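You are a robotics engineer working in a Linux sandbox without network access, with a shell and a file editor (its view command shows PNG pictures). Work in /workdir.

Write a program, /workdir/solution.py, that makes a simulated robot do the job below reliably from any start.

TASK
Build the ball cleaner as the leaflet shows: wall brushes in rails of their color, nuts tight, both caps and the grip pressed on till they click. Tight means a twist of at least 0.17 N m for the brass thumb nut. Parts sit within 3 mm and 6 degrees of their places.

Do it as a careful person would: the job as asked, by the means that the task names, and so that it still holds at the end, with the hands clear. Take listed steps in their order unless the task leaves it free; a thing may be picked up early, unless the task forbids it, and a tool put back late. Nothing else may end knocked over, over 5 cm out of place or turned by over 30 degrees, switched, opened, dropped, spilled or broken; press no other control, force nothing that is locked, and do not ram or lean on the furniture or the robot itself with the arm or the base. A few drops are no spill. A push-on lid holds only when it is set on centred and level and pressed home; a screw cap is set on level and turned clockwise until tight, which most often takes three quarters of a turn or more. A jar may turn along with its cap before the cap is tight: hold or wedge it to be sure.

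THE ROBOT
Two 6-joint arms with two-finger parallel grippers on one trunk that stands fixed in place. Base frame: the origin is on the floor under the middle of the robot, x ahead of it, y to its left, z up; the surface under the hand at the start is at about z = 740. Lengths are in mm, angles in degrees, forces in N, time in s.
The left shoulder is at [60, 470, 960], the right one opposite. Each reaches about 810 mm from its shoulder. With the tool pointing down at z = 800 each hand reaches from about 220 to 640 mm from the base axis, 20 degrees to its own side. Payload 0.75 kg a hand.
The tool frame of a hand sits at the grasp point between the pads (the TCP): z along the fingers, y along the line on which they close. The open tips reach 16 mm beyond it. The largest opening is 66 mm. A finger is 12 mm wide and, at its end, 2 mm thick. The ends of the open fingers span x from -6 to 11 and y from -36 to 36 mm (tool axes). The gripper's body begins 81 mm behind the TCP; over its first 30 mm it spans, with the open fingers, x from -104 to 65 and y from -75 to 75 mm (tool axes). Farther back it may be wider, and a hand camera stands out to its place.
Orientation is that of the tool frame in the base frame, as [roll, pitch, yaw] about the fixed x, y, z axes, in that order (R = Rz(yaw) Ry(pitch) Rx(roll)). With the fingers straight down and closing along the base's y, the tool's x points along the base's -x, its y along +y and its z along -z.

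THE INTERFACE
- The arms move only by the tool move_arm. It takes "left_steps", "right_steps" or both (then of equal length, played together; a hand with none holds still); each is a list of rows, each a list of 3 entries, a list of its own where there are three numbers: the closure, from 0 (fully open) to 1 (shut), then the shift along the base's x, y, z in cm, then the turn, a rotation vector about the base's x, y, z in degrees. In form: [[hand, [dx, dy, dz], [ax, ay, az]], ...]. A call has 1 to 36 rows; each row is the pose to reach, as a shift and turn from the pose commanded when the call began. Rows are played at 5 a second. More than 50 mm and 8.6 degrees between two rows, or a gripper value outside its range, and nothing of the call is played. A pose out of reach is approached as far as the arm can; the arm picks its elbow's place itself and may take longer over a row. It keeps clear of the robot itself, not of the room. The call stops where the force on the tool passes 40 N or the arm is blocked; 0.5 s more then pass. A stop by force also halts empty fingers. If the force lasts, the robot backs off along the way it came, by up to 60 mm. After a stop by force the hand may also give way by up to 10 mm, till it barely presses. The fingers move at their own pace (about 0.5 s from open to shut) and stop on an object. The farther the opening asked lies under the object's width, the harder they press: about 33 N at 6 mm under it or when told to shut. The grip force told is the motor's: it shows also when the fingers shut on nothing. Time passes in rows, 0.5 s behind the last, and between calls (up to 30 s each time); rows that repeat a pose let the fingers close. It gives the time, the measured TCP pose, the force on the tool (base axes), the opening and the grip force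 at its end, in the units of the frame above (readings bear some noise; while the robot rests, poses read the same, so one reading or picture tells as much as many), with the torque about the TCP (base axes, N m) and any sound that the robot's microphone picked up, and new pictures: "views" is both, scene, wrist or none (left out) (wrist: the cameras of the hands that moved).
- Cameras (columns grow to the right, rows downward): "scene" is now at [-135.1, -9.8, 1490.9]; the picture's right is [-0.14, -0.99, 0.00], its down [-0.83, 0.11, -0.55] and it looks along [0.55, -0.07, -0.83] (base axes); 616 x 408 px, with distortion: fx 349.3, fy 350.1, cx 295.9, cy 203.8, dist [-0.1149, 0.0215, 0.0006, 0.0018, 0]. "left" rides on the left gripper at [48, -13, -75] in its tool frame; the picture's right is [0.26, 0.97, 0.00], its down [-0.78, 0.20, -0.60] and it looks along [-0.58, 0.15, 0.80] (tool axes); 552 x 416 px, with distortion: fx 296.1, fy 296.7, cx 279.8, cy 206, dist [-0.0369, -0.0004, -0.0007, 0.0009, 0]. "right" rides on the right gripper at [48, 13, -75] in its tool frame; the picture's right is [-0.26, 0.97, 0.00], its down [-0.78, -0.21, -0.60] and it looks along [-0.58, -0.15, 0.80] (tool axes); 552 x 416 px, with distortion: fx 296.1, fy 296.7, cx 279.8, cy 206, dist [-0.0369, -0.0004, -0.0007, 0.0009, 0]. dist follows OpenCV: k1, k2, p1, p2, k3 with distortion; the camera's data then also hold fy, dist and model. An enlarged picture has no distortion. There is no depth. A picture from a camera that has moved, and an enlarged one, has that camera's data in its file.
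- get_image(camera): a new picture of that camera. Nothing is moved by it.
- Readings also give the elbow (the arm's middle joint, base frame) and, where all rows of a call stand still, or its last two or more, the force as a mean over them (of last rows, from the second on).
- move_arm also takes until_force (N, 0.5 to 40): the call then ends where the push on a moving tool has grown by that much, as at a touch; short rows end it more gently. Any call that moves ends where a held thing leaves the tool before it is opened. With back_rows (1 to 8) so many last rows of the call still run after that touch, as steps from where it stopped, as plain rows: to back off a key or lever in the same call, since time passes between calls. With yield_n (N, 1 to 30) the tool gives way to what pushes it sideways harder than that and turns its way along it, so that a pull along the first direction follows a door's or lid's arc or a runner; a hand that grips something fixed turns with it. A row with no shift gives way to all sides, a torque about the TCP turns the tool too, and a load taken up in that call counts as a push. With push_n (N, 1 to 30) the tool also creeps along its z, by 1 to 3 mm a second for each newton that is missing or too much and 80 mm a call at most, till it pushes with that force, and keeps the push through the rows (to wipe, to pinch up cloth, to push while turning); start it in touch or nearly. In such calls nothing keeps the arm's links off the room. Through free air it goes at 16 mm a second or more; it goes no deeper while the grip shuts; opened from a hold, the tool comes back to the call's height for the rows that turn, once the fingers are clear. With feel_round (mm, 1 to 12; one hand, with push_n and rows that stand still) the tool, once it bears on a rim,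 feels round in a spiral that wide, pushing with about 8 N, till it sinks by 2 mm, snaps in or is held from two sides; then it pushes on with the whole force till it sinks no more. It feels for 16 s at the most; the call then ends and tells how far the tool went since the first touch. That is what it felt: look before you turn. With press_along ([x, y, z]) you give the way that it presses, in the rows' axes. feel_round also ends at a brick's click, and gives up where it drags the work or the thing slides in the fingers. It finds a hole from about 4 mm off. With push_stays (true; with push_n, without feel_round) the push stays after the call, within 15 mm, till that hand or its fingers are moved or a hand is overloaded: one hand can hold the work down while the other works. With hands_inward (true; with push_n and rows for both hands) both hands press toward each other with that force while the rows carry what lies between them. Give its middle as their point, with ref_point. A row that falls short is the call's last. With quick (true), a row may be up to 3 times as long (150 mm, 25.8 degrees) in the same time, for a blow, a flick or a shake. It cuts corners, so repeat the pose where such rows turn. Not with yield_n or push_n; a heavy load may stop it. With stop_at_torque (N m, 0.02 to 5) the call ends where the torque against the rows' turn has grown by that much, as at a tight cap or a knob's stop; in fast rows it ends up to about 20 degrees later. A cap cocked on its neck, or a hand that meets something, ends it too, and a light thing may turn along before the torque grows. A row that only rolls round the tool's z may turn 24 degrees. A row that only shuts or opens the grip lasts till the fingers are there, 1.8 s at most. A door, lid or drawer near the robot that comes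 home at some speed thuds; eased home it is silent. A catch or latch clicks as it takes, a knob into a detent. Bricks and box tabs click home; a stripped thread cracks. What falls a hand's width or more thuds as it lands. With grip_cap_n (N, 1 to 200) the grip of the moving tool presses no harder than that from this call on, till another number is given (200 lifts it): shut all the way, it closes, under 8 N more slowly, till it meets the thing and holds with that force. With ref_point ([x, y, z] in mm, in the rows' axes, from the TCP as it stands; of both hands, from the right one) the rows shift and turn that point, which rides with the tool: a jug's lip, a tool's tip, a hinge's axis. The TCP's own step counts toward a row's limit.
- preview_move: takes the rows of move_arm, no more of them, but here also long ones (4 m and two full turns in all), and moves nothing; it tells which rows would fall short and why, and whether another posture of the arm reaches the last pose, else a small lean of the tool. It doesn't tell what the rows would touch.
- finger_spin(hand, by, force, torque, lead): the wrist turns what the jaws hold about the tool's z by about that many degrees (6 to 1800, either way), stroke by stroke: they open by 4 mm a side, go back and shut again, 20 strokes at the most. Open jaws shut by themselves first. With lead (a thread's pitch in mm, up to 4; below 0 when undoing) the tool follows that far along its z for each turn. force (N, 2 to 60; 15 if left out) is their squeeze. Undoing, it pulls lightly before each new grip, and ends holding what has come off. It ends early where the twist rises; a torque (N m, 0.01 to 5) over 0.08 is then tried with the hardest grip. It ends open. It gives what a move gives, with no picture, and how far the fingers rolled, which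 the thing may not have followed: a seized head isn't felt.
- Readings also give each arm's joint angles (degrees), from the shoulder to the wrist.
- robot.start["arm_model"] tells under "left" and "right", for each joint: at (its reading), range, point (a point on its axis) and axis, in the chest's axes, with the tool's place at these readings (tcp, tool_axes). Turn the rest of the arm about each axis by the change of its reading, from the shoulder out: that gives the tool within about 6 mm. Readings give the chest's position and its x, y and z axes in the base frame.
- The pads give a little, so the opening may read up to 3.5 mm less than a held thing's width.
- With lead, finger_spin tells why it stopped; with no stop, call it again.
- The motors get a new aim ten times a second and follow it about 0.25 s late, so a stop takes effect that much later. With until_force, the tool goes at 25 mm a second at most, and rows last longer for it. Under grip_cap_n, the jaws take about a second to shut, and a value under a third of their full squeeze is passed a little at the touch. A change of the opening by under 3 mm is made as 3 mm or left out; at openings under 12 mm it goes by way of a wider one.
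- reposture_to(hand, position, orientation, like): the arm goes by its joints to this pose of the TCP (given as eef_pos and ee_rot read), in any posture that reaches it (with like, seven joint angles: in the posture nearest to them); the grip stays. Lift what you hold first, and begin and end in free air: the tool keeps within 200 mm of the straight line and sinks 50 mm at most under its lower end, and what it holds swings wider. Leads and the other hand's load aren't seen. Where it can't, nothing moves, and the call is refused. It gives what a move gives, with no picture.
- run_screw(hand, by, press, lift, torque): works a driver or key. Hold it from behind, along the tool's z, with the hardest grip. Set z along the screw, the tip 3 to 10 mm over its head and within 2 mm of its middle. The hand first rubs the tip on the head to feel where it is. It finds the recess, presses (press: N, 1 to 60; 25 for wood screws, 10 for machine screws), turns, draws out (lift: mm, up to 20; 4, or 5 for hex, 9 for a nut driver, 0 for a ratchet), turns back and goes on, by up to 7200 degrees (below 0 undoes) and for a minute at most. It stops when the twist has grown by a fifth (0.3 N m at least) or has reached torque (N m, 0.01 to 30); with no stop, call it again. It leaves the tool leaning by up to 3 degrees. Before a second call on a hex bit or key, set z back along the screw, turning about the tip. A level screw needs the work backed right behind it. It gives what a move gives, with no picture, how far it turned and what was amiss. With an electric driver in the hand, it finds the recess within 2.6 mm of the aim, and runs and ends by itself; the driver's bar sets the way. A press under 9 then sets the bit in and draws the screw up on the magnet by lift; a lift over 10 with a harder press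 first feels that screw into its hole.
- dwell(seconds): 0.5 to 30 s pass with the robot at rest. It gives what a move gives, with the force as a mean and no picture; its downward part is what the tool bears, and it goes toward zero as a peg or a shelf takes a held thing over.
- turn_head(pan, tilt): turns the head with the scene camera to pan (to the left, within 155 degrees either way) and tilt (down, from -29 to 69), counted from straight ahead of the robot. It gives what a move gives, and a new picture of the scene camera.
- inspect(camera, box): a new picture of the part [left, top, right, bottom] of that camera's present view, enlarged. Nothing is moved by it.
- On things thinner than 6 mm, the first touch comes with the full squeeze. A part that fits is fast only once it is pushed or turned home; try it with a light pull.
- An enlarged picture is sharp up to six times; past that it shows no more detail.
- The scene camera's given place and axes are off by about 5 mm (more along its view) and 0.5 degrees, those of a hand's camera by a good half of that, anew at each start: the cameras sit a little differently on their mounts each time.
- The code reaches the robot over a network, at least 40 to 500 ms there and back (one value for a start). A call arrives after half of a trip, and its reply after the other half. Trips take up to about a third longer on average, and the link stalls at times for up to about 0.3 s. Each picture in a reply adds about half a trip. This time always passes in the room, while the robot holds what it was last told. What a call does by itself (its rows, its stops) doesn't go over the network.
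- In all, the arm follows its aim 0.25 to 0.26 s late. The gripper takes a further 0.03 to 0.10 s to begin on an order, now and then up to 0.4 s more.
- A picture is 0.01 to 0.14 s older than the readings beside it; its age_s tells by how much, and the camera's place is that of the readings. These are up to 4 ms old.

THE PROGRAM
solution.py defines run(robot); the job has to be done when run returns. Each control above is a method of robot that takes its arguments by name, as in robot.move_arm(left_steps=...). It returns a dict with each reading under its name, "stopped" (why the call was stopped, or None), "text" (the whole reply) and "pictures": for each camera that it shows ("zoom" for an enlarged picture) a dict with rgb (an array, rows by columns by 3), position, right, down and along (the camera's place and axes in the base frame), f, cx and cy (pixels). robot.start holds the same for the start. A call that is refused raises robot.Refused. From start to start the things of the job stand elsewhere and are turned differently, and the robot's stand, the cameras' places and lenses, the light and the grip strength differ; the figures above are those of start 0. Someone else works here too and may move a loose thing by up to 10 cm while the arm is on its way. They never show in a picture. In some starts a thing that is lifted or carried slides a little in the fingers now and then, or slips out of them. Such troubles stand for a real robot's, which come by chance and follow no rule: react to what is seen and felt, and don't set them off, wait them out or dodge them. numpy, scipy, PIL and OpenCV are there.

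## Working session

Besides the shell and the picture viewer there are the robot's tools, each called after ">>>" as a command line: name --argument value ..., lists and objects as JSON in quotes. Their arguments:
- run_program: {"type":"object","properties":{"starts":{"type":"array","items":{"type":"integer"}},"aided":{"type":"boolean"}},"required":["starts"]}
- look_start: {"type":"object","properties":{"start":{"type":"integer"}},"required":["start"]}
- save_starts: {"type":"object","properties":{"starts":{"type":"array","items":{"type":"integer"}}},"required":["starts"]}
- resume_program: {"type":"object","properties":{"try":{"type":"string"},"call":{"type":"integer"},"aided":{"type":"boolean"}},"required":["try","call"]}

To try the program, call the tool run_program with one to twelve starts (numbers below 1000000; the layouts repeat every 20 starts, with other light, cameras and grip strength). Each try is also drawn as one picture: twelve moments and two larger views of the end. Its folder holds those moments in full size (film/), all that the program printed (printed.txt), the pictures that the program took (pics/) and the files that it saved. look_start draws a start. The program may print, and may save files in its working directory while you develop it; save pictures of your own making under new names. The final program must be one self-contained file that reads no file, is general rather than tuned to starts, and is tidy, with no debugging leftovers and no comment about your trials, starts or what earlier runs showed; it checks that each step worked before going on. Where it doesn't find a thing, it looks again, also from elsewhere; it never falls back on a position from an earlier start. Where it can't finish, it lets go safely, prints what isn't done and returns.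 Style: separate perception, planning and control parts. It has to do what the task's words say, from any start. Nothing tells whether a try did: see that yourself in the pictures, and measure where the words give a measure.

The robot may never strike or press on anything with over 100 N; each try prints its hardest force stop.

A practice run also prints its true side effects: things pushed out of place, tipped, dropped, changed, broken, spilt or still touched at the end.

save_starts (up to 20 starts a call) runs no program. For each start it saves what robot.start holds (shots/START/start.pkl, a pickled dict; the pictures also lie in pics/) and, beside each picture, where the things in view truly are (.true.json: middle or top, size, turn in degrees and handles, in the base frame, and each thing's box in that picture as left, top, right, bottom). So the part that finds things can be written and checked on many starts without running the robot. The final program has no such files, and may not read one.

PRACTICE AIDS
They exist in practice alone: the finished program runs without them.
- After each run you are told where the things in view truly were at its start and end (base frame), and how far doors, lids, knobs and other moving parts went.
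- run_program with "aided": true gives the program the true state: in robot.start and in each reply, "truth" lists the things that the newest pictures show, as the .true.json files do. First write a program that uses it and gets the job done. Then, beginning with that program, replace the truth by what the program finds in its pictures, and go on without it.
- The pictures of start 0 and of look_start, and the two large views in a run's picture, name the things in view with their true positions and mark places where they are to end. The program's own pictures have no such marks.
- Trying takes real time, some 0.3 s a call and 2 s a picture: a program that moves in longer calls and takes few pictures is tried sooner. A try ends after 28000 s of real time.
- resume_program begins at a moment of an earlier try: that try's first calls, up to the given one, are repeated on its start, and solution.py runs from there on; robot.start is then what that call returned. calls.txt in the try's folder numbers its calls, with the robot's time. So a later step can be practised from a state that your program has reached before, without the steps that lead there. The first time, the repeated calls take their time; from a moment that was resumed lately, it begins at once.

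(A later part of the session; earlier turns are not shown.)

```bash
cd /workdir; cat src/c_vision.py src/d_belief.py
```

```text
# =============================================================================
# Perception: fitting the models to pictures
# =============================================================================

Fit = namedtuple("Fit", "pose cov share count")


class Picture:
    """One picture with its lens, the camera's pose as read, and its edges."""

    def __init__(self, data):
        self.rgb = np.asarray(data["rgb"])
        self.focal = np.array([data["f"], data.get("fy") or data["f"]])
        self.centre = np.array([data["cx"], data["cy"]])
        self.dist = np.zeros(5) if data.get("dist") is None else np.asarray(data["dist"], float)
        axes = np.column_stack([data["right"], data["down"], data["along"]])
        self.read = pose(data["position"], Rotation.from_matrix(axes).as_matrix())
        self.size = np.array(self.rgb.shape[1::-1])
        self.smooth = cv2.GaussianBlur(self.rgb.astype(np.float32), (0, 0), 0.7)
        tones = 40 * np.log(self.smooth + 40)
        slopes = [cv2.Sobel(tones, cv2.CV_32F, *axis, scale=0.125) for axis in ((1, 0), (0, 1))]
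        self.tensor = [(slopes[a] * slopes[b]).sum(2) for a, b in ((0, 0), (0, 1), (1, 1))]
        self.grain = max(0.25, float(np.sqrt(np.percentile((self.tensor[0] + self.tensor[2])[::3, ::3], 50))))
        self._likeness = {}

    def project(self, points):
        x, y = (points[:, :2] / np.maximum(points[:, 2:], 1)).T
        k1, k2, p1, p2, _ = self.dist
        r2 = np.minimum(x * x + y * y, 3.0)
        gain = 1 + r2 * (k1 + r2 * k2)
        bent = np.c_[x * gain + 2 * p1 * x * y + p2 * (r2 + 2 * x * x),
                     y * gain + 2 * p2 * x * y + p1 * (r2 + 2 * y * y)]
        return bent * self.focal + self.centre

    def shows(self, points, margin=3):
        pixels = self.project(points)
        return (points[:, 2] > 20) & np.all((pixels > margin) & (pixels < self.size - 1 - margin), axis=1)

    @cached_property
    def gaps(self):
        """For eight edge directions, each pixel's distance from the nearest such edge."""
        xx, xy, yy = (cv2.GaussianBlur(part, (0, 0), 0.8) for part in self.tensor)
        strength = np.sqrt(np.hypot(xx - yy, 2 * xy))
        angle = 0.5 * np.arctan2(2 * xy, xx - yy)
        slopes = [(100 * strength * f(angle)).astype(np.int16) for f in (np.cos, np.sin)]
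        limit = 100 * (0.5 + 1.5 * self.grain)
        edges = cv2.Canny(*slopes, 0.7 * limit, limit, L2gradient=True) > 0
        marks = [edges & (np.abs(wrap(np.degrees(angle) - 22.5 * k, 180)) < 20) for k in range(8)]
        return np.stack([cv2.distanceTransform((~mark).astype(np.uint8), cv2.DIST_L2, 3) for mark in marks])

    def indices(self, points):
        """Rows and columns of the pixels in which points of any array shape lie."""
        pixels = np.clip(self.project(points.reshape(-1, 3)) + 0.5, 0, self.size - 1).astype(int)
        return pixels[:, 1].reshape(points.shape[:-1]), pixels[:, 0].reshape(points.shape[:-1])

    def likeness(self, name, white):
        """How much each pixel looks like a colour, from 0 to 1."""
        if name not in self._likeness:
            colour, balanced = COLOURS[name], (self.smooth + 1) / white.astype(np.float32)
            brightness = balanced.mean(2)
            off = np.square(balanced / brightness[..., None] - np.float32(colour.tint)).sum(2) / colour.slack ** 2
            beyond = (brightness - np.clip(brightness, colour.dark, colour.bright)) / 0.07
            self._likeness[name] = np.exp(-off ** 2 - beyond ** 2)
        return self._likeness[name]

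    def colour_share(self, points, colours, white):
        """How well points, along the last axis of an array, show their colours."""
        rows, columns = self.indices(points)
        return np.mean([self.likeness(name, white)[rows[..., i], columns[..., i]]
                        for i, name in enumerate(colours)], axis=0)

    def edges_across(self, pixels, normals, reach):
        """Offsets and weights of the five strongest edges on a line across each pixel."""
        steps = np.arange(-reach - 2, reach + 3, dtype=np.float32)
        tones = 0
        for side in (-1.5, 0, 1.5):
            origins = pixels + side * normals[:, ::-1] * (1, -1)
            xs, ys = ((origins[:, k, None] + normals[:, k, None] * steps).astype(np.float32) for k in (0, 1))
            tones = tones + cv2.remap(self.smooth, xs, ys, cv2.INTER_LINEAR, borderMode=cv2.BORDER_REPLICATE)
        tones = tones * 40 / (tones.mean(1, keepdims=True) + 120)
        slope = np.linalg.norm(tones[:, 2:] - tones[:, :-2], axis=2) / 2
        before, here, after = slope[:, :-2], slope[:, 1:-1], slope[:, 2:]
        peaks = np.where((here > before) & (here >= after), here, 0)
        offsets = steps[2:-2] + 0.5 * (before - after) / np.minimum(before - 2 * here + after, -1e-6)
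        best = np.argsort(-peaks, axis=1)[:, :5]
        peaks = np.maximum(np.take_along_axis(peaks, best, 1) - self.grain, 0) ** 2
        weights = peaks / (peaks + (0.4 + self.grain) ** 2) * (peaks / (peaks[:, :1] + 1e-9)) ** 0.15
        return np.where(peaks > 0, np.take_along_axis(offsets, best, 1), 99), weights


class Outline:
    """The edge points of a rigid group of models that a camera sees.

    `members` are (model, pose in the group) and `blockers` are (model, pose in the camera's frame).
    """

    def __init__(self, picture, members, placed, blockers=(), limit=700):
        self.picture = picture
        eye = inverse(placed)[:3, 3]
        found = []
        for model, where in members:
            points, tangents, beside = model.edges(apply(inverse(where), eye))
            found.append((apply(where, points), tangents @ where[:3, :3].T, apply(where, beside)))
        points, tangents, beside = (np.vstack(column) for column in zip(*found))
        seen = np.flatnonzero(picture.shows(apply(placed, points)))
        seen = seen[thinned(len(seen), 2 * limit)]
        hiding = [member for member in members if isinstance(member[0], Model)]
        for model, where in hiding + [(model, inverse(placed) @ at) for model, at in blockers]:
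            if len(seen):
                local = inverse(where)
                seen = seen[~model.hides(apply(local, beside[seen]), apply(local, eye))]
        seen = seen[thinned(len(seen), limit)]
        self.points, self.tangents = points[seen], tangents[seen]

    def __len__(self):
        return len(self.points)

    def view(self, placed):
        """Pixels, edge normals, and the pixels' motion for each unit of twist."""
        spots = apply(placed, self.points)
        pixels = self.picture.project(spots)
        by_shift = np.stack([self.picture.project(spots + 0.01 * axis) - pixels
                             for axis in placed[:3, :3].T], axis=2) / 0.01
        by_turn = np.radians(np.cross(self.points[:, None], by_shift))
        runs = np.einsum("nij,nj->ni", by_shift, self.tangents)
        normals = runs[:, ::-1] * (1, -1) / (np.linalg.norm(runs, axis=1, keepdims=True) + 1e-9)
        return pixels, normals, np.concatenate([by_shift, by_turn], axis=2)


def thinned(count, limit):
    """Indices of at most `limit` of `count` things, spread over all of them."""
    return np.sort(np.random.default_rng(0).permutation(count)[:limit])


def sector(normals):
    return np.round(np.degrees(np.arctan2(normals[:, 1], normals[:, 0])) / 22.5).astype(int) % 8


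def sweep(picture, white, model, rest, turns, spots, step):
    """Tries a resting model at many spots and turns of its ground, all in the camera's frame.

    Returns the likely poses of the ground, the best first.
    """
    middle, tried = spots.mean(0), []
    slack = 1.5 + step * picture.focal[0] / middle[2]
    for rotation in turns:
        ground = pose(middle, rotation)
        points, colours = model.surface(inverse(ground @ rest)[:3, 3], 40)
        points = apply(rest, points) @ rotation.T
        rough = picture.colour_share(spots[:, None] + points[:8], colours[:8], white)
        likely = spots[np.argsort(-rough)[:max(60, len(spots) // 12)]]
        outline = Outline(picture, [(model, rest)], ground, limit=90)
        if len(outline):
            pixels = picture.indices(likely[:, None] + outline.points @ rotation.T)
            gaps = picture.gaps[(sector(outline.view(ground)[1]), *pixels)]
            scores = picture.colour_share(likely[:, None] + points, colours, white) \
                + np.maximum(1 - gaps / slack, 0).mean(1)
            tried += [(scores[i], pose(likely[i], rotation)) for i in np.argsort(-scores)[:30]]
    return [ground for score, ground in sorted(tried, key=lambda entry: -entry[0]) if score > 0.6]


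def colour_fit(picture, white, model, placed):
    """How well a model's colours show on it, and how well just beside it, where they should not."""
    eye = inverse(placed)[:3, 3]
    points, colours = model.surface(eye, 240)
    steps = np.cross(points - eye, np.random.default_rng(0).standard_normal(points.shape))
    beside = points + 6 * steps / np.linalg.norm(steps, axis=1, keepdims=True)
    free = np.flatnonzero(~model.trace(np.tile(eye, (len(points), 1)), 2 * beside - eye).any(1))
    return (picture.colour_share(apply(placed, points), colours, white),
            picture.colour_share(apply(placed, beside[free]), [colours[i] for i in free], white) if len(free) else 0)


def search(outline, placed, cov, keep=4):
    """Draws poses from the prior and returns the few whose edges lie nearest to the picture's."""
    picture, random = outline.picture, np.random.default_rng(0)
    pixels, normals, motion = (part[thinned(len(outline), 200)] for part in outline.view(placed))
    root = np.linalg.cholesky(cov)
    motion = (motion @ root).astype(np.float32)
    scatter = np.sqrt(np.square(motion).sum((1, 2)).mean())
    direction = sector(normals)

    def cost(draws, slack):
        spots = pixels[:, :, None] + motion @ draws.T.astype(np.float32) + 0.5
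        xs, ys = (np.clip(spots[:, k].astype(int), 0, picture.size[k] - 1) for k in (0, 1))
        gaps = np.minimum(picture.gaps[direction[:, None], ys, xs] / slack, 1)
        return gaps.mean(0) + 0.004 * np.square(draws).sum(1)

    def distinct(draws, costs, count, apart):
        order = np.argsort(costs)[:400]
        draws, shifts = draws[order], motion[::10] @ draws[order].T
        free, chosen = np.ones(len(draws), bool), []
        while free.any() and len(chosen) < count:
            chosen.append(np.argmax(free))
            free &= np.sqrt(np.square(shifts - shifts[..., chosen[-1], None]).sum(1).mean(0)) > apart
        return draws[chosen]

    draws = 1.3 * random.standard_normal((2500, 6))
    draws[0] = 0
    slack = max(3.0, 0.35 * scatter)
    seeds = distinct(draws, cost(draws, slack), 10, 0.7 * slack)
    stiffness = np.einsum("nij,nik->jk", motion, motion) / len(motion)
    while True:
        step = np.linalg.cholesky(np.linalg.inv(stiffness / (0.3 * slack) ** 2 + 4 * np.eye(6)))
        slack = max(2.5, 0.75 * slack)
        draws = seeds[:, None] + random.standard_normal((len(seeds), 80, 6)) @ step.T
        draws[:, 0] = seeds
        costs = cost(draws.reshape(-1, 6), slack).reshape(len(seeds), -1)
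        seeds = draws[np.arange(len(seeds)), costs.argmin(1)]
        if slack == 2.5:
            return [root @ seed for seed in distinct(seeds, costs.min(1), keep, 2.0)]


def refine(outline, prior, cov, twist, windows=(2.5, 1.8, 1.2, 0.9)):
    """Pulls the outline onto the nearest edges; returns the twist, its information and the support."""
    stiffness = np.linalg.inv(cov)
    for window in windows:
        pixels, normals, motion = outline.view(prior @ twist_pose(twist))
        offsets, strengths = outline.picture.edges_across(pixels, normals, int(3 * window) + 1)
        rows = np.einsum("ni,nij->nj", normals, motion)
        worth = min(1.0, 60 / len(outline)) / 0.6 ** 2
        change = np.zeros(6)
        for _ in range(4):
            nearness = strengths * np.exp(-0.5 * np.square((offsets - (rows @ change)[:, None]) / window))
            weights = worth * nearness / (nearness.sum(1, keepdims=True) + 0.15)
            information = rows.T @ (rows * weights.sum(1, keepdims=True))
            pull = rows.T @ (weights * offsets).sum(1)
            change = np.linalg.solve(information + stiffness, pull - stiffness @ twist)
        twist = twist + change
    return twist, information, float(nearness.max(1).mean())


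def fit(picture, members, prior, cov, blockers=()):
    """The pose of a group of models in the camera's frame, from a prior with its covariance.

    The result's share tells how much of the outline lies on edges of the picture.
    """
    outline = Outline(picture, members, prior, blockers)
    if len(outline) < 12:
        return Fit(prior, cov, 0.0, len(outline))
    stiffness = np.linalg.inv(cov)
    tries = [refine(outline, prior, cov, seed) for seed in [np.zeros(6)] + search(outline, prior, cov)]
    twist = max(tries, key=lambda found: found[2] - 0.004 * found[0] @ stiffness @ found[0])[0]
    outline = Outline(picture, members, prior @ twist_pose(twist), blockers)
    if len(outline) < 12:
        return Fit(prior, cov, 0.0, len(outline))
    twist, information, share = refine(outline, prior, cov, twist, (1.8, 1.2, 0.9, 0.9))
    return Fit(prior @ twist_pose(twist), np.linalg.inv(information + stiffness), share, len(outline))


# =============================================================================
# Perception: what is believed about all poses, with their errors
# =============================================================================


class Belief:
    """One Kalman filter over the errors of the arms, the cameras and the things."""

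    def __init__(self):
        self.cov = np.zeros((0, 0))
        self.owners = []

    def add(self, owner, cov):
        slot = slice(len(self.cov), len(self.cov) + len(cov))
        self.cov = block_diag(self.cov, cov)
        self.owners.append(owner)
        return slot

    def redefine(self, slot, rows, cov=0):
        """Makes some errors a mix of the present ones, plus new noise."""
        change = np.eye(len(self.cov))
        change[slot] = rows
        self.cov = change @ self.cov @ change.T
        self.cov[slot, slot] += cov

    def learn(self, rows, before, shift, after):
        """Takes in that a mix of errors with covariance `before` is `shift`, with covariance `after`."""
        gain = self.cov @ rows.T @ np.linalg.inv(before)
        self.cov -= gain @ (before - after) @ gain.T
        self.cov = (self.cov + self.cov.T) / 2
        change = gain @ shift
        for owner in self.owners:
            owner.correct(change[owner.slot])


class Frame:
    """A frame that rides on another one; the belief holds the error of its pose there."""

    def __init__(self, belief, parent, local, cov):
        self.belief, self.parent, self.local = belief, parent, local
        self.slot = belief.add(self, cov)

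    @property
    def pose(self):
        return self.parent.pose @ self.local if self.parent else self.local

    def rows(self):
        """How the belief's errors move this frame, in its own axes."""
        rows = np.zeros((6, len(self.belief.cov)))
        rows[:, self.slot] = np.eye(6)
        return rows + adjoint(inverse(self.local)) @ self.parent.rows() if self.parent else rows

    def correct(self, change):
        self.local = self.local @ twist_pose(change)

    def seen_from(self, other):
        """Its pose in another frame, and how the belief's errors change that."""
        local = inverse(other.pose) @ self.pose
        return local, self.rows() - adjoint(inverse(local)) @ other.rows()

    def ride_on(self, parent):
        self.local, rows = self.seen_from(parent)
        self.parent = parent
        self.belief.redefine(self.slot, rows)

    def shift(self, offset):
        """Moves the frame by an offset in its own axes, and its errors with it."""
        self.local = self.local @ offset
        self.belief.redefine(self.slot, adjoint(inverse(offset)) @ np.eye(len(self.belief.cov))[self.slot])

    def put(self, parent, local, cov):
        """Forgets what was known of it."""
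        self.parent, self.local = parent, local
        self.belief.redefine(self.slot, 0, cov)

    def loosen(self, cov):
        self.belief.cov[self.slot, self.slot] += cov

    def constrain(self, mixes, shifts, sigmas):
        """Takes in that some mixes of its own twist have the given values, within `sigmas`."""
        rows = np.zeros((len(mixes), len(self.belief.cov)))
        rows[:, self.slot] = mixes
        before = rows @ self.belief.cov @ rows.T + spread(*sigmas)
        self.belief.learn(rows, before, np.asarray(shifts, float), 0 * before)


class Thing(Frame):
    """A part, a board or the tub; it has no parent as long as it is not found.

    `doubt` is the covariance of how it may shift unnoticed, `grasp` tells how it was last held,
    `fast` whether it is screwed or pressed on, and `misses` where a hand has looked for it in vain.
    """

    def __init__(self, belief, name):
        super().__init__(belief, None, np.eye(4), np.eye(6))
        self.name = name
        self.period, self.share, self.model = KINDS[name]
        self.size = np.linalg.norm(self.model.high - self.model.low)
        self.doubt, self.grasp, self.fast, self.misses = None, None, False, []

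    @property
    def root(self):
        """The lowest thing of the stack that it stands in."""
        return self.parent.root if isinstance(self.parent, Thing) else self

    @property
    def corners(self):
        return apply(self.pose, np.where(CUBE > 0, self.model.high, self.model.low))

    @property
    def top(self):
        return apply(self.pose, self.model.hull)[:, 2].max()

    def lose(self):
        """Takes it to be missing; its pose then tells where it was last."""
        self.put(None, self.pose, np.eye(6))

    def miss(self):
        """Notes that a hand did not find it where it was believed to be."""
        if not self.fast:
            self.misses.append(self.pose)
            self.lose()

    def rides_on(self, frame):
        return self.parent is frame or isinstance(self.parent, Thing) and self.parent.rides_on(frame)


class Chain:
    """The kinematics of one arm, as the robot gives them."""

    JOINTS = [0, 1, 3, 4, 5, 6]

    def __init__(self, model, chest):
        self.rest, self.limits = (np.array(model[key])[self.JOINTS] for key in ("at", "range"))
        self.points = apply(chest, np.array(model["point"])[self.JOINTS])
        self.axes = np.array(model["axis"])[self.JOINTS] @ chest[:3, :3].T
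        self.axes /= np.linalg.norm(self.axes, axis=1, keepdims=True)
        tool_axes = Rotation.from_matrix(np.transpose(model["tool_axes"])).as_matrix()
        self.tool = chest @ pose(model["tcp"], tool_axes)

    def links(self, joints):
        """The tool's pose, and a point on each joint's axis with its direction."""
        moved, points, axes = np.eye(4), [], []
        for point, axis, angle in zip(self.points, self.axes, joints - self.rest):
            points.append(apply(moved, point))
            axes.append(moved[:3, :3] @ axis)
            rotation = turn(axis * angle)
            moved = moved @ pose(point - rotation @ point, rotation)
        return moved @ self.tool, np.array(points), np.array(axes)

    def forward(self, joints):
        """The tool's pose, and its twist in its own axes for a degree of each joint."""
        tool, points, axes = self.links(joints)
        shifts = np.radians(np.cross(axes, tool[:3, 3] - points))
        return tool, np.hstack([shifts @ tool[:3, :3], axes @ tool[:3, :3]]).T

    def levers(self, joints):
        """The lever with which the hand's weight turns each joint."""
        tool, points, axes = self.links(joints)
        return -np.cross(axes, apply(tool, (0, 0, -110)) - points)[:, 2]

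    def guess(self, goal):
        """An elbow-up posture from which to solve for a pose."""
        def bearing(tool):
            away = apply(tool, (0, 0, -200)) - self.points[0]
            return np.degrees(np.arctan2(away[1], away[0]))

        swing = self.rest[0] + wrap(bearing(goal) - bearing(self.tool)) * self.axes[0, 2]
        joints = np.array([swing, 35, 90, 0, 55, 0])
        tool, motion = self.forward(joints)
        joints[5] = yaw_of(inverse(tool) @ goal) * motion[5, 5]
        return joints

    def solve(self, goal, joints):
        """Joint angles near `joints` that give this pose, or None."""
        joints, worth = np.array(joints, float), np.array([1, 1, 1, 3, 3, 3.0])
        for _ in range(40):
            tool, motion = self.forward(joints)
            miss, motion = worth * pose_twist(inverse(tool) @ goal), worth[:, None] * motion
            if np.abs(miss).max() < 0.01:
                return joints
            step = np.linalg.solve(motion.T @ motion + 0.01 * np.eye(6), motion.T @ miss)
            joints += step * min(1, 25 / np.abs(step).max())
            joints[2] = max(joints[2], self.limits[2, 0])
        return None


class Linkage:
    """Where an arm's wrist truly is: its joint readings with errors that are learnt from pictures.

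    Each joint has a fixed offset, a sag under its load, and a rest that drifts as the arm moves.
    """

    OFFSET = np.array([1.5, 1.5, 1.5, 2.5, 2.5, 2.5])
    SAG = np.array([0.01, 1.0, 1.0, 1.5, 1.5, 0.01])
    DRIFT = np.array([0.15, 0.15, 0.2, 0.35, 0.35, 0.35])

    def __init__(self, belief, chain, joints):
        self.belief, self.chain, self.joints = belief, chain, joints
        self.errors = np.zeros((3, 6))
        self.slot = belief.add(self, spread(*self.OFFSET, *self.SAG, *self.DRIFT))
        self._pose = None

    def shares(self, joints):
        """How much of each kind of error each joint shows in this posture."""
        return np.array([np.ones(6), self.chain.levers(joints) / (400, 400, 300, 100, 100, 100), np.ones(6)])

    def true_joints(self, joints):
        return joints + (self.errors * self.shares(joints)).sum(0)

    @property
    def pose(self):
        if self._pose is None:
            self._pose = self.chain.links(self.true_joints(self.joints))[0]
        return self._pose

    def rows(self):
        motion = self.chain.forward(self.true_joints(self.joints))[1]
        rows = np.zeros((6, len(self.belief.cov)))
        rows[:, self.slot] = np.hstack([motion * share for share in self.shares(self.joints)])
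        return rows

    def correct(self, change):
        self.errors += change.reshape(3, 6)
        self._pose = None

    def read(self, joints):
        kept = np.exp(-np.linalg.norm(joints - self.joints) / 60)
        drift = slice(self.slot.stop - 6, self.slot.stop)
        self.belief.redefine(drift, kept * np.eye(len(self.belief.cov))[drift],
                             (1 - kept ** 2) * spread(*self.DRIFT))
        self.errors[2] *= kept
        self.joints, self._pose = joints, None

    def solve(self, goal, guess):
        """The readings at which the wrist truly has this pose, or None."""
        true = self.chain.solve(goal, self.true_joints(guess))
        if true is None:
            return None
        joints = true
        for _ in range(2):
            joints = joints + true - self.true_joints(joints)
        return joints
```

```bash
cd /workdir; cat src/e_scene.py
```

```text
# =============================================================================
# Perception: finding and following the things in pictures
# =============================================================================

Shot = namedtuple("Shot", "picture camera")
Area = namedtuple("Area", "middle half")
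# How a thing lies on its patch of ground, and how far it may be off that.
Stance = namedtuple("Stance", "rest slack fallen")
Sighting = namedtuple("Sighting", "score ground stance shot")
TABLE_HEIGHT = 740.0
TABLE = Area((500, 0), (250, 560))
TILES = [Area((x, y), (165, 210)) for x in (310, 610) for y in (0, 390, -390)]
GOOD_SCORE, FINGERS_SHARE, ENOUGH_POINTS = 0.98, 0.6, 25
BASES = ("board", "tub")
BEARERS = (*BASES, "floor brush", "lid")
FALLEN_SLACK = spread(0, 0, 1.5, 4, 4, 0)


def standing(shift, yaw):
    """Covariance of a thing that stands flat."""
    return spread(shift, shift, 0.15, 0.08, 0.08, yaw)


def laid_out(thing):
    """The stance in which a thing stands in the kit."""
    height = ON_PEGS.get(thing.name, 0)
    return Stance(upright(z=height), spread(0, 0, 4, 0.3, 0.3, 0) * bool(height), False)


def alike(first, second, distance, any_yaw=False):
    """Tells whether two poses are within a distance, and turned about the same way."""
    change = np.linalg.norm(first - second, axis=0)
    return change[3] < distance and change[2 * any_yaw:3].max() < 0.43


def grid(area, step):
    """Spots that cover an area."""
    axes = [np.arange(centre - reach, centre + reach + step / 2, step) for centre, reach in zip(*area)]
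    return np.array(np.meshgrid(*axes)).reshape(2, -1).T


def on_table(area, step):
    return np.insert(grid(area, step), 2, TABLE_HEIGHT, axis=1)


def table_colour(shot):
    """The colour that the bare table has in a picture, beside which all others are judged."""
    spots = apply(inverse(shot.camera.pose), on_table(TABLE, 12))
    samples = shot.picture.smooth[shot.picture.indices(spots[shot.picture.shows(spots)])]
    blueness = samples[:, 2] / samples.sum(1)
    pale = samples.sum(1) > 0.8 * np.median(samples.sum(1))
    return np.median(samples[pale & (blueness >= np.percentile(blueness[pale], 65))], axis=0)


class Scene:
    """The things on the table and the three cameras that see them."""

    def __init__(self, body, belief):
        self.body, self.belief = body, belief
        self.table = Frame(belief, None, upright(z=TABLE_HEIGHT), spread(0.01, 0.01, 2, 0.01, 0.01, 0.01))
        self.neck = Frame(belief, None, np.eye(4), np.eye(6))
        self.head = Frame(belief, self.neck, np.eye(4), spread(5, 5, 8, 0.5, 0.5, 0.5))
        self.kit = [Thing(belief, name) for name in KIT]
        self.tub = self.kit[KIT.index("tub")]
        self.overview, self.white = None, None

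    @property
    def things(self):
        return [thing for thing in self.kit if thing.root.parent]

    @property
    def missing(self):
        return [thing for thing in self.kit if not thing.parent]

    def named(self, name):
        return [thing for thing in self.things if thing.name == name]

    def turning_with(self, thing):
        """What rides on the rotor, the topmost first, if a thing is the rotor or one of those."""
        riders = [rider for rider in self.things for rotor in self.named("rotor") if rider.rides_on(rotor)]
        return sorted(riders, key=lambda rider: -rider.top) if thing.name == "rotor" or thing in riders else []

    def turn_head(self, pan, tilt):
        self.overview = Picture(self.body.call("turn_head", pan=pan, tilt=tilt)["pictures"]["scene"])
        self.neck.put(None, self.overview.read, spread(1, 1, 1, 0.15, 0.15, 0.15))
        self.white = table_colour(Shot(self.overview, self.head))

    def hand_shot(self, arm):
        reply = self.body.call("get_image", camera=arm.side)
        return Shot(Picture(reply["pictures"][arm.side]), arm.camera)

    def zoom(self, points, margin=15):
        """An enlarged scene picture that shows some points."""
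        spots = apply(inverse(self.head.pose), points)
        pixels, size = self.overview.project(spots), self.overview.size
        half = np.ptp(pixels, axis=0) / 2 + margin * self.overview.focal / spots[:, 2].mean()
        half = size / 2 * np.clip(np.max(2 * half / size), 1 / 7, 1)
        middle = np.clip((pixels.min(0) + pixels.max(0)) / 2, half, size - half)
        box = np.r_[middle - half, middle + half].round().astype(int).tolist()
        return Shot(Picture(self.body.call("inspect", camera="scene", box=box)["pictures"]["zoom"]), self.head)

    def blockers(self, shot, seen=()):
        """All that can hide the things `seen`, in the camera's frame."""
        lumps = [(thing.model, thing.pose) for thing in self.things if thing not in seen and thing.name != "board"]
        for arm in self.body.arms:
            lumps += [(lump, arm.tool.pose @ at) for lump, at in fingers(arm.width)]
            lumps += [] if shot.camera is arm.camera else arm.lumps()
        to_camera = inverse(shot.camera.pose)
        return [(lump, to_camera @ at) for lump, at in lumps + [(TRUNK, np.eye(4))]]

    def match(self, shot, frame, members, blockers, least, doubt=None):
        """Fits models that ride on a frame to a picture; learns from a fit with the `least` share and returns it.

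        Where the frame fits clearly better once `doubt` is allowed for, it is taken to have shifted.
        """
        prior, rows = frame.seen_from(shot.camera)
        points = np.vstack([apply(at, model.points) for model, at in members])
        sight = np.r_[(points.min(0) + points.max(0)) / 2 - inverse(prior)[:3, 3], 0, 0, 0]
        sight *= 0.001 + 0.15 / np.linalg.norm(np.ptp(points, axis=0))
        cov = rows @ self.belief.cov @ rows.T + spread(0.1, 0.1, 0.1, 0.1, 0.1, 0.1) + np.outer(sight, sight)
        found = fit(shot.picture, members, prior, cov, blockers)
        if doubt is not None and found.share < 0.8 and found.count >= ENOUGH_POINTS:
            shifted = fit(shot.picture, members, prior, cov + doubt, blockers)
            if shifted.share > max(found.share + 0.08, least + 0.04) and shifted.count >= ENOUGH_POINTS:
                frame.loosen(doubt)
                found, cov = shifted, cov + doubt
        if found.share >= least:
            self.belief.learn(rows, cov, pose_twist(inverse(prior) @ found.pose), found.cov)
        return found

    def measure(self, shot, thing, doubt=None):
        """Measures a thing, and the tub or a board with what stands firmly on it.

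        Tells whether it is there, or None if it is hidden.
        """
        group = [thing] + [other for other in self.things
                           if other.parent is thing and thing.parent is self.table and other.name != "rotor"]
        members = [(member.model, inverse(thing.pose) @ member.pose) for member in group]
        found = self.match(shot, thing, members, self.blockers(shot, group), thing.share,
                           thing.doubt if doubt is None else doubt)
        return True if found.share >= thing.share else False if found.count >= ENOUGH_POINTS else None

    def calibrate(self, arm, picture):
        """Finds how a hand's camera sits, from its view of its own fingers."""
        found = self.match(Shot(picture, arm.camera), arm.tool, fingers(arm.width), (), FINGERS_SHARE)
        return found.share >= FINGERS_SHARE

    def realign(self, shot, thing):
        """Tells apart the turns at which a thing looks nearly the same; returns by how much it was mistaken."""
        turns, detail = LOOKALIKES[thing.name]
        placed, blockers = thing.seen_from(shot.camera)[0], self.blockers(shot, [thing])
        cov = spread(0.3, 0.3, 0.5, 0.2, 0.2, 1.5)
        best = max(turns, key=lambda yaw: fit(shot.picture, [(detail, np.eye(4))], placed @ upright(yaw=yaw), cov,
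                                              blockers + [(thing.model, placed @ upright(yaw=yaw))]).share)
        thing.shift(upright(yaw=best))
        return best

    @property
    def bearers(self):
        """The things on which a fallen part may come to lie."""
        return [thing for thing in self.things if thing.name in BEARERS and tilt_of(thing.pose) < 10]

    def support(self, spots, bearers):
        """The height of the table and of each of some things over each spot."""
        heights = [np.full(len(spots), self.table.pose[2, 3])]
        for bearer in bearers:
            local = apply(inverse(bearer.pose), np.insert(spots, 2, bearer.pose[2, 3], axis=1))
            heights.append(bearer.pose[2, 3] + bearer.model.top(local[:, :2]))
        return np.array(heights)

    def explained(self, shot, thing, placed):
        """Tells whether known things show where a thing would, at a pose in the camera's frame."""
        points = apply(placed, thing.model.surface(inverse(placed)[:3, 3], 60)[0])
        met = np.zeros(len(points), bool)
        for other in self.things:
            if (other.name == "board") == (thing.name == "board"):
                local = inverse(other.pose) @ shot.camera.pose
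                ends = points * (1.008 if other.name in BEARERS else 2)
                met |= other.model.trace(np.tile(local[:3, 3], (len(points), 1)), apply(local, ends)).any(1)
        return met.mean() > 0.6

    def seeds(self, shot, white, thing, area, stance):
        """Yields the likely poses of the ground under a thing in some stance, with their covariance."""
        to_camera, step = inverse(shot.camera.pose), max(3.0, thing.size / 45)
        spots = grid(area, step)
        bearers = [] if thing.name in BASES else self.bearers if stance.fallen else self.named("board")
        spots = apply(to_camera, np.c_[spots, self.support(spots, bearers).max(0)])
        spots = spots[shot.picture.shows(spots)]
        period = thing.period if abs(stance.rest[2, 2]) > 0.999 else 360
        yaw_step = max(6.0, np.degrees(3 * step / thing.size))
        turns = [to_camera[:3, :3] @ turn((0, 0, yaw)) for yaw in np.arange(0, period or 1, yaw_step)]
        cov = stance.slack + spread(step, step, 0.3, 0.3, 0.3, 0.6 * yaw_step if period else 0.01)
        tried = []
        for ground in sweep(shot.picture, white, thing.model, stance.rest, turns, spots, step) if len(spots) else ():
            if not any(alike(ground, other, thing.size / 4) for other in tried) \
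                    and not self.explained(shot, thing, ground @ stance.rest):
                tried.append(ground)
                yield ground, cov

    def judge(self, shot, white, thing, stance, ground, cov):
        """Fits a thing to a picture from a guess, and scores how well its edges and colours show."""
        blockers = self.blockers(shot, [other for other in self.things if not stance.fallen])
        for _ in range(2):
            found = fit(shot.picture, [(thing.model, stance.rest)], ground, cov, blockers)
            ground = found.pose
        inside, beside = colour_fit(shot.picture, white, thing.model, ground @ stance.rest)
        placed = shot.camera.pose @ ground
        score = found.share + 0.6 * inside - 0.5 * beside + 0.2 * (thing.name in BASES) \
            - 0.1 * sum(alike(placed @ stance.rest, miss, 6, not thing.period) for miss in thing.misses)
        plain = inside > 0.5 and found.share > thing.share and found.count >= ENOUGH_POINTS \
            and shot.picture.shows(apply(ground @ stance.rest, thing.model.hull)).mean() > 0.85
        return Sighting(score if plain else score - 1, placed, stance, shot)

    def sightings(self, shot, thing, area, stances):
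        """The poses in an area at which a picture seems to show a thing, the best first."""
        white = self.white if shot.camera is self.head else table_colour(shot)
        found = [self.judge(shot, white, thing, stance, *seed)
                 for stance in stances for seed in islice(self.seeds(shot, white, thing, area, stance), 5)]
        return sorted(found, key=lambda sighting: -sighting.score)

    def accept(self, thing, sightings):
        """Takes a thing to lie at the best of some sightings if that is good; tells whether it is."""
        score, placed, stance, shot = max(sightings, key=lambda sighting: sighting.score, default=[0] * 4)
        if score < GOOD_SCORE:
            return False
        boards = [] if thing.name in BASES else self.named("board")
        index = self.support(placed[None, :2, 3], boards).argmax()
        parent = ([self.table] + boards)[index]
        local = inverse(parent.pose) @ placed
        if not stance.fallen:
            local = upright(*local[:2, 3], parent.model.high[2] if index else 0, yaw_of(local) if thing.period else 0)
        yaw = 4 if thing.period or stance.fallen else 0.01
        thing.put(parent, local @ stance.rest, carried(inverse(stance.rest), standing(12, yaw) + stance.slack))
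        thing.doubt = carried(inverse(stance.rest), standing(4, yaw))
        self.measure(shot, thing)
        return True

    def comb(self, views, things):
        """Looks for things that stand as they are laid out, in some shots with the area to search in each."""
        in_vain = set()
        for thing in things:
            if thing.name in in_vain or not self.accept(thing, [
                    found for shot, area in views for found in self.sightings(shot, thing, area, [laid_out(thing)])]):
                in_vain.add(thing.name)

    def hunt(self, thing, shot, area, hints):
        """Looks for a thing that may have fallen, in an area and at some poses; tells whether it is found.

        What the head sees is checked in close-ups.
        """
        stances = [laid_out(thing)] + [Stance(rest, FALLEN_SLACK, True) for rest in rests(thing.name)]
        found = self.sightings(shot, thing, area, stances)
        if shot.camera is self.head:
            reach, spots = 0.6 * thing.size * CUBE, []
            for sighting in found:
                if all(np.linalg.norm(sighting.ground[:3, 3] - spot) > 25 for spot in spots):
                    spots.append(sighting.ground[:3, 3])
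            found = [close for spot in spots[:3]
                     for close in self.sightings(self.zoom(spot + reach), thing, Area(spot[:2], (15, 15)), stances)]
            stance = Stance(np.eye(4), spread(1.5, 1.5, 5, 3, 3, 3), True)
            found += [self.judge(self.zoom(apply(hint, reach)), self.white, thing, stance,
                                 inverse(self.head.pose) @ hint, stance.slack) for hint in hints]
        return self.accept(thing, found)

    def review(self, base):
        """Takes a close look at the tub or a board, and at what is on it; what is gone is then missing."""
        shot = self.zoom(np.vstack([base.corners, base.corners + 50 * UP]), 5)
        if self.measure(shot, base) is False:
            shot = self.zoom(base.corners, 110)
            if not self.measure(shot, base, standing(45, 12)):
                base.lose()
        for thing in self.things:
            if thing.parent is base and base is not self.tub and self.measure(shot, thing) is False:
                thing.lose()
        return shot

    def survey(self):
        """Checks from the head where the things are, and looks over the boards for those that are missing."""
        self.comb([(Shot(self.overview, self.head), TABLE)], [base for base in self.missing if base.name in BASES])
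        for tub in self.named("tub"):
            self.review(tub)
        views = [(self.review(board), Area(board.pose[:2, 3], np.ptp(board.corners, axis=0)[:2] / 2))
                 for board in self.named("board")]
        self.comb(views, [thing for thing in self.missing if thing.grasp is None])
```

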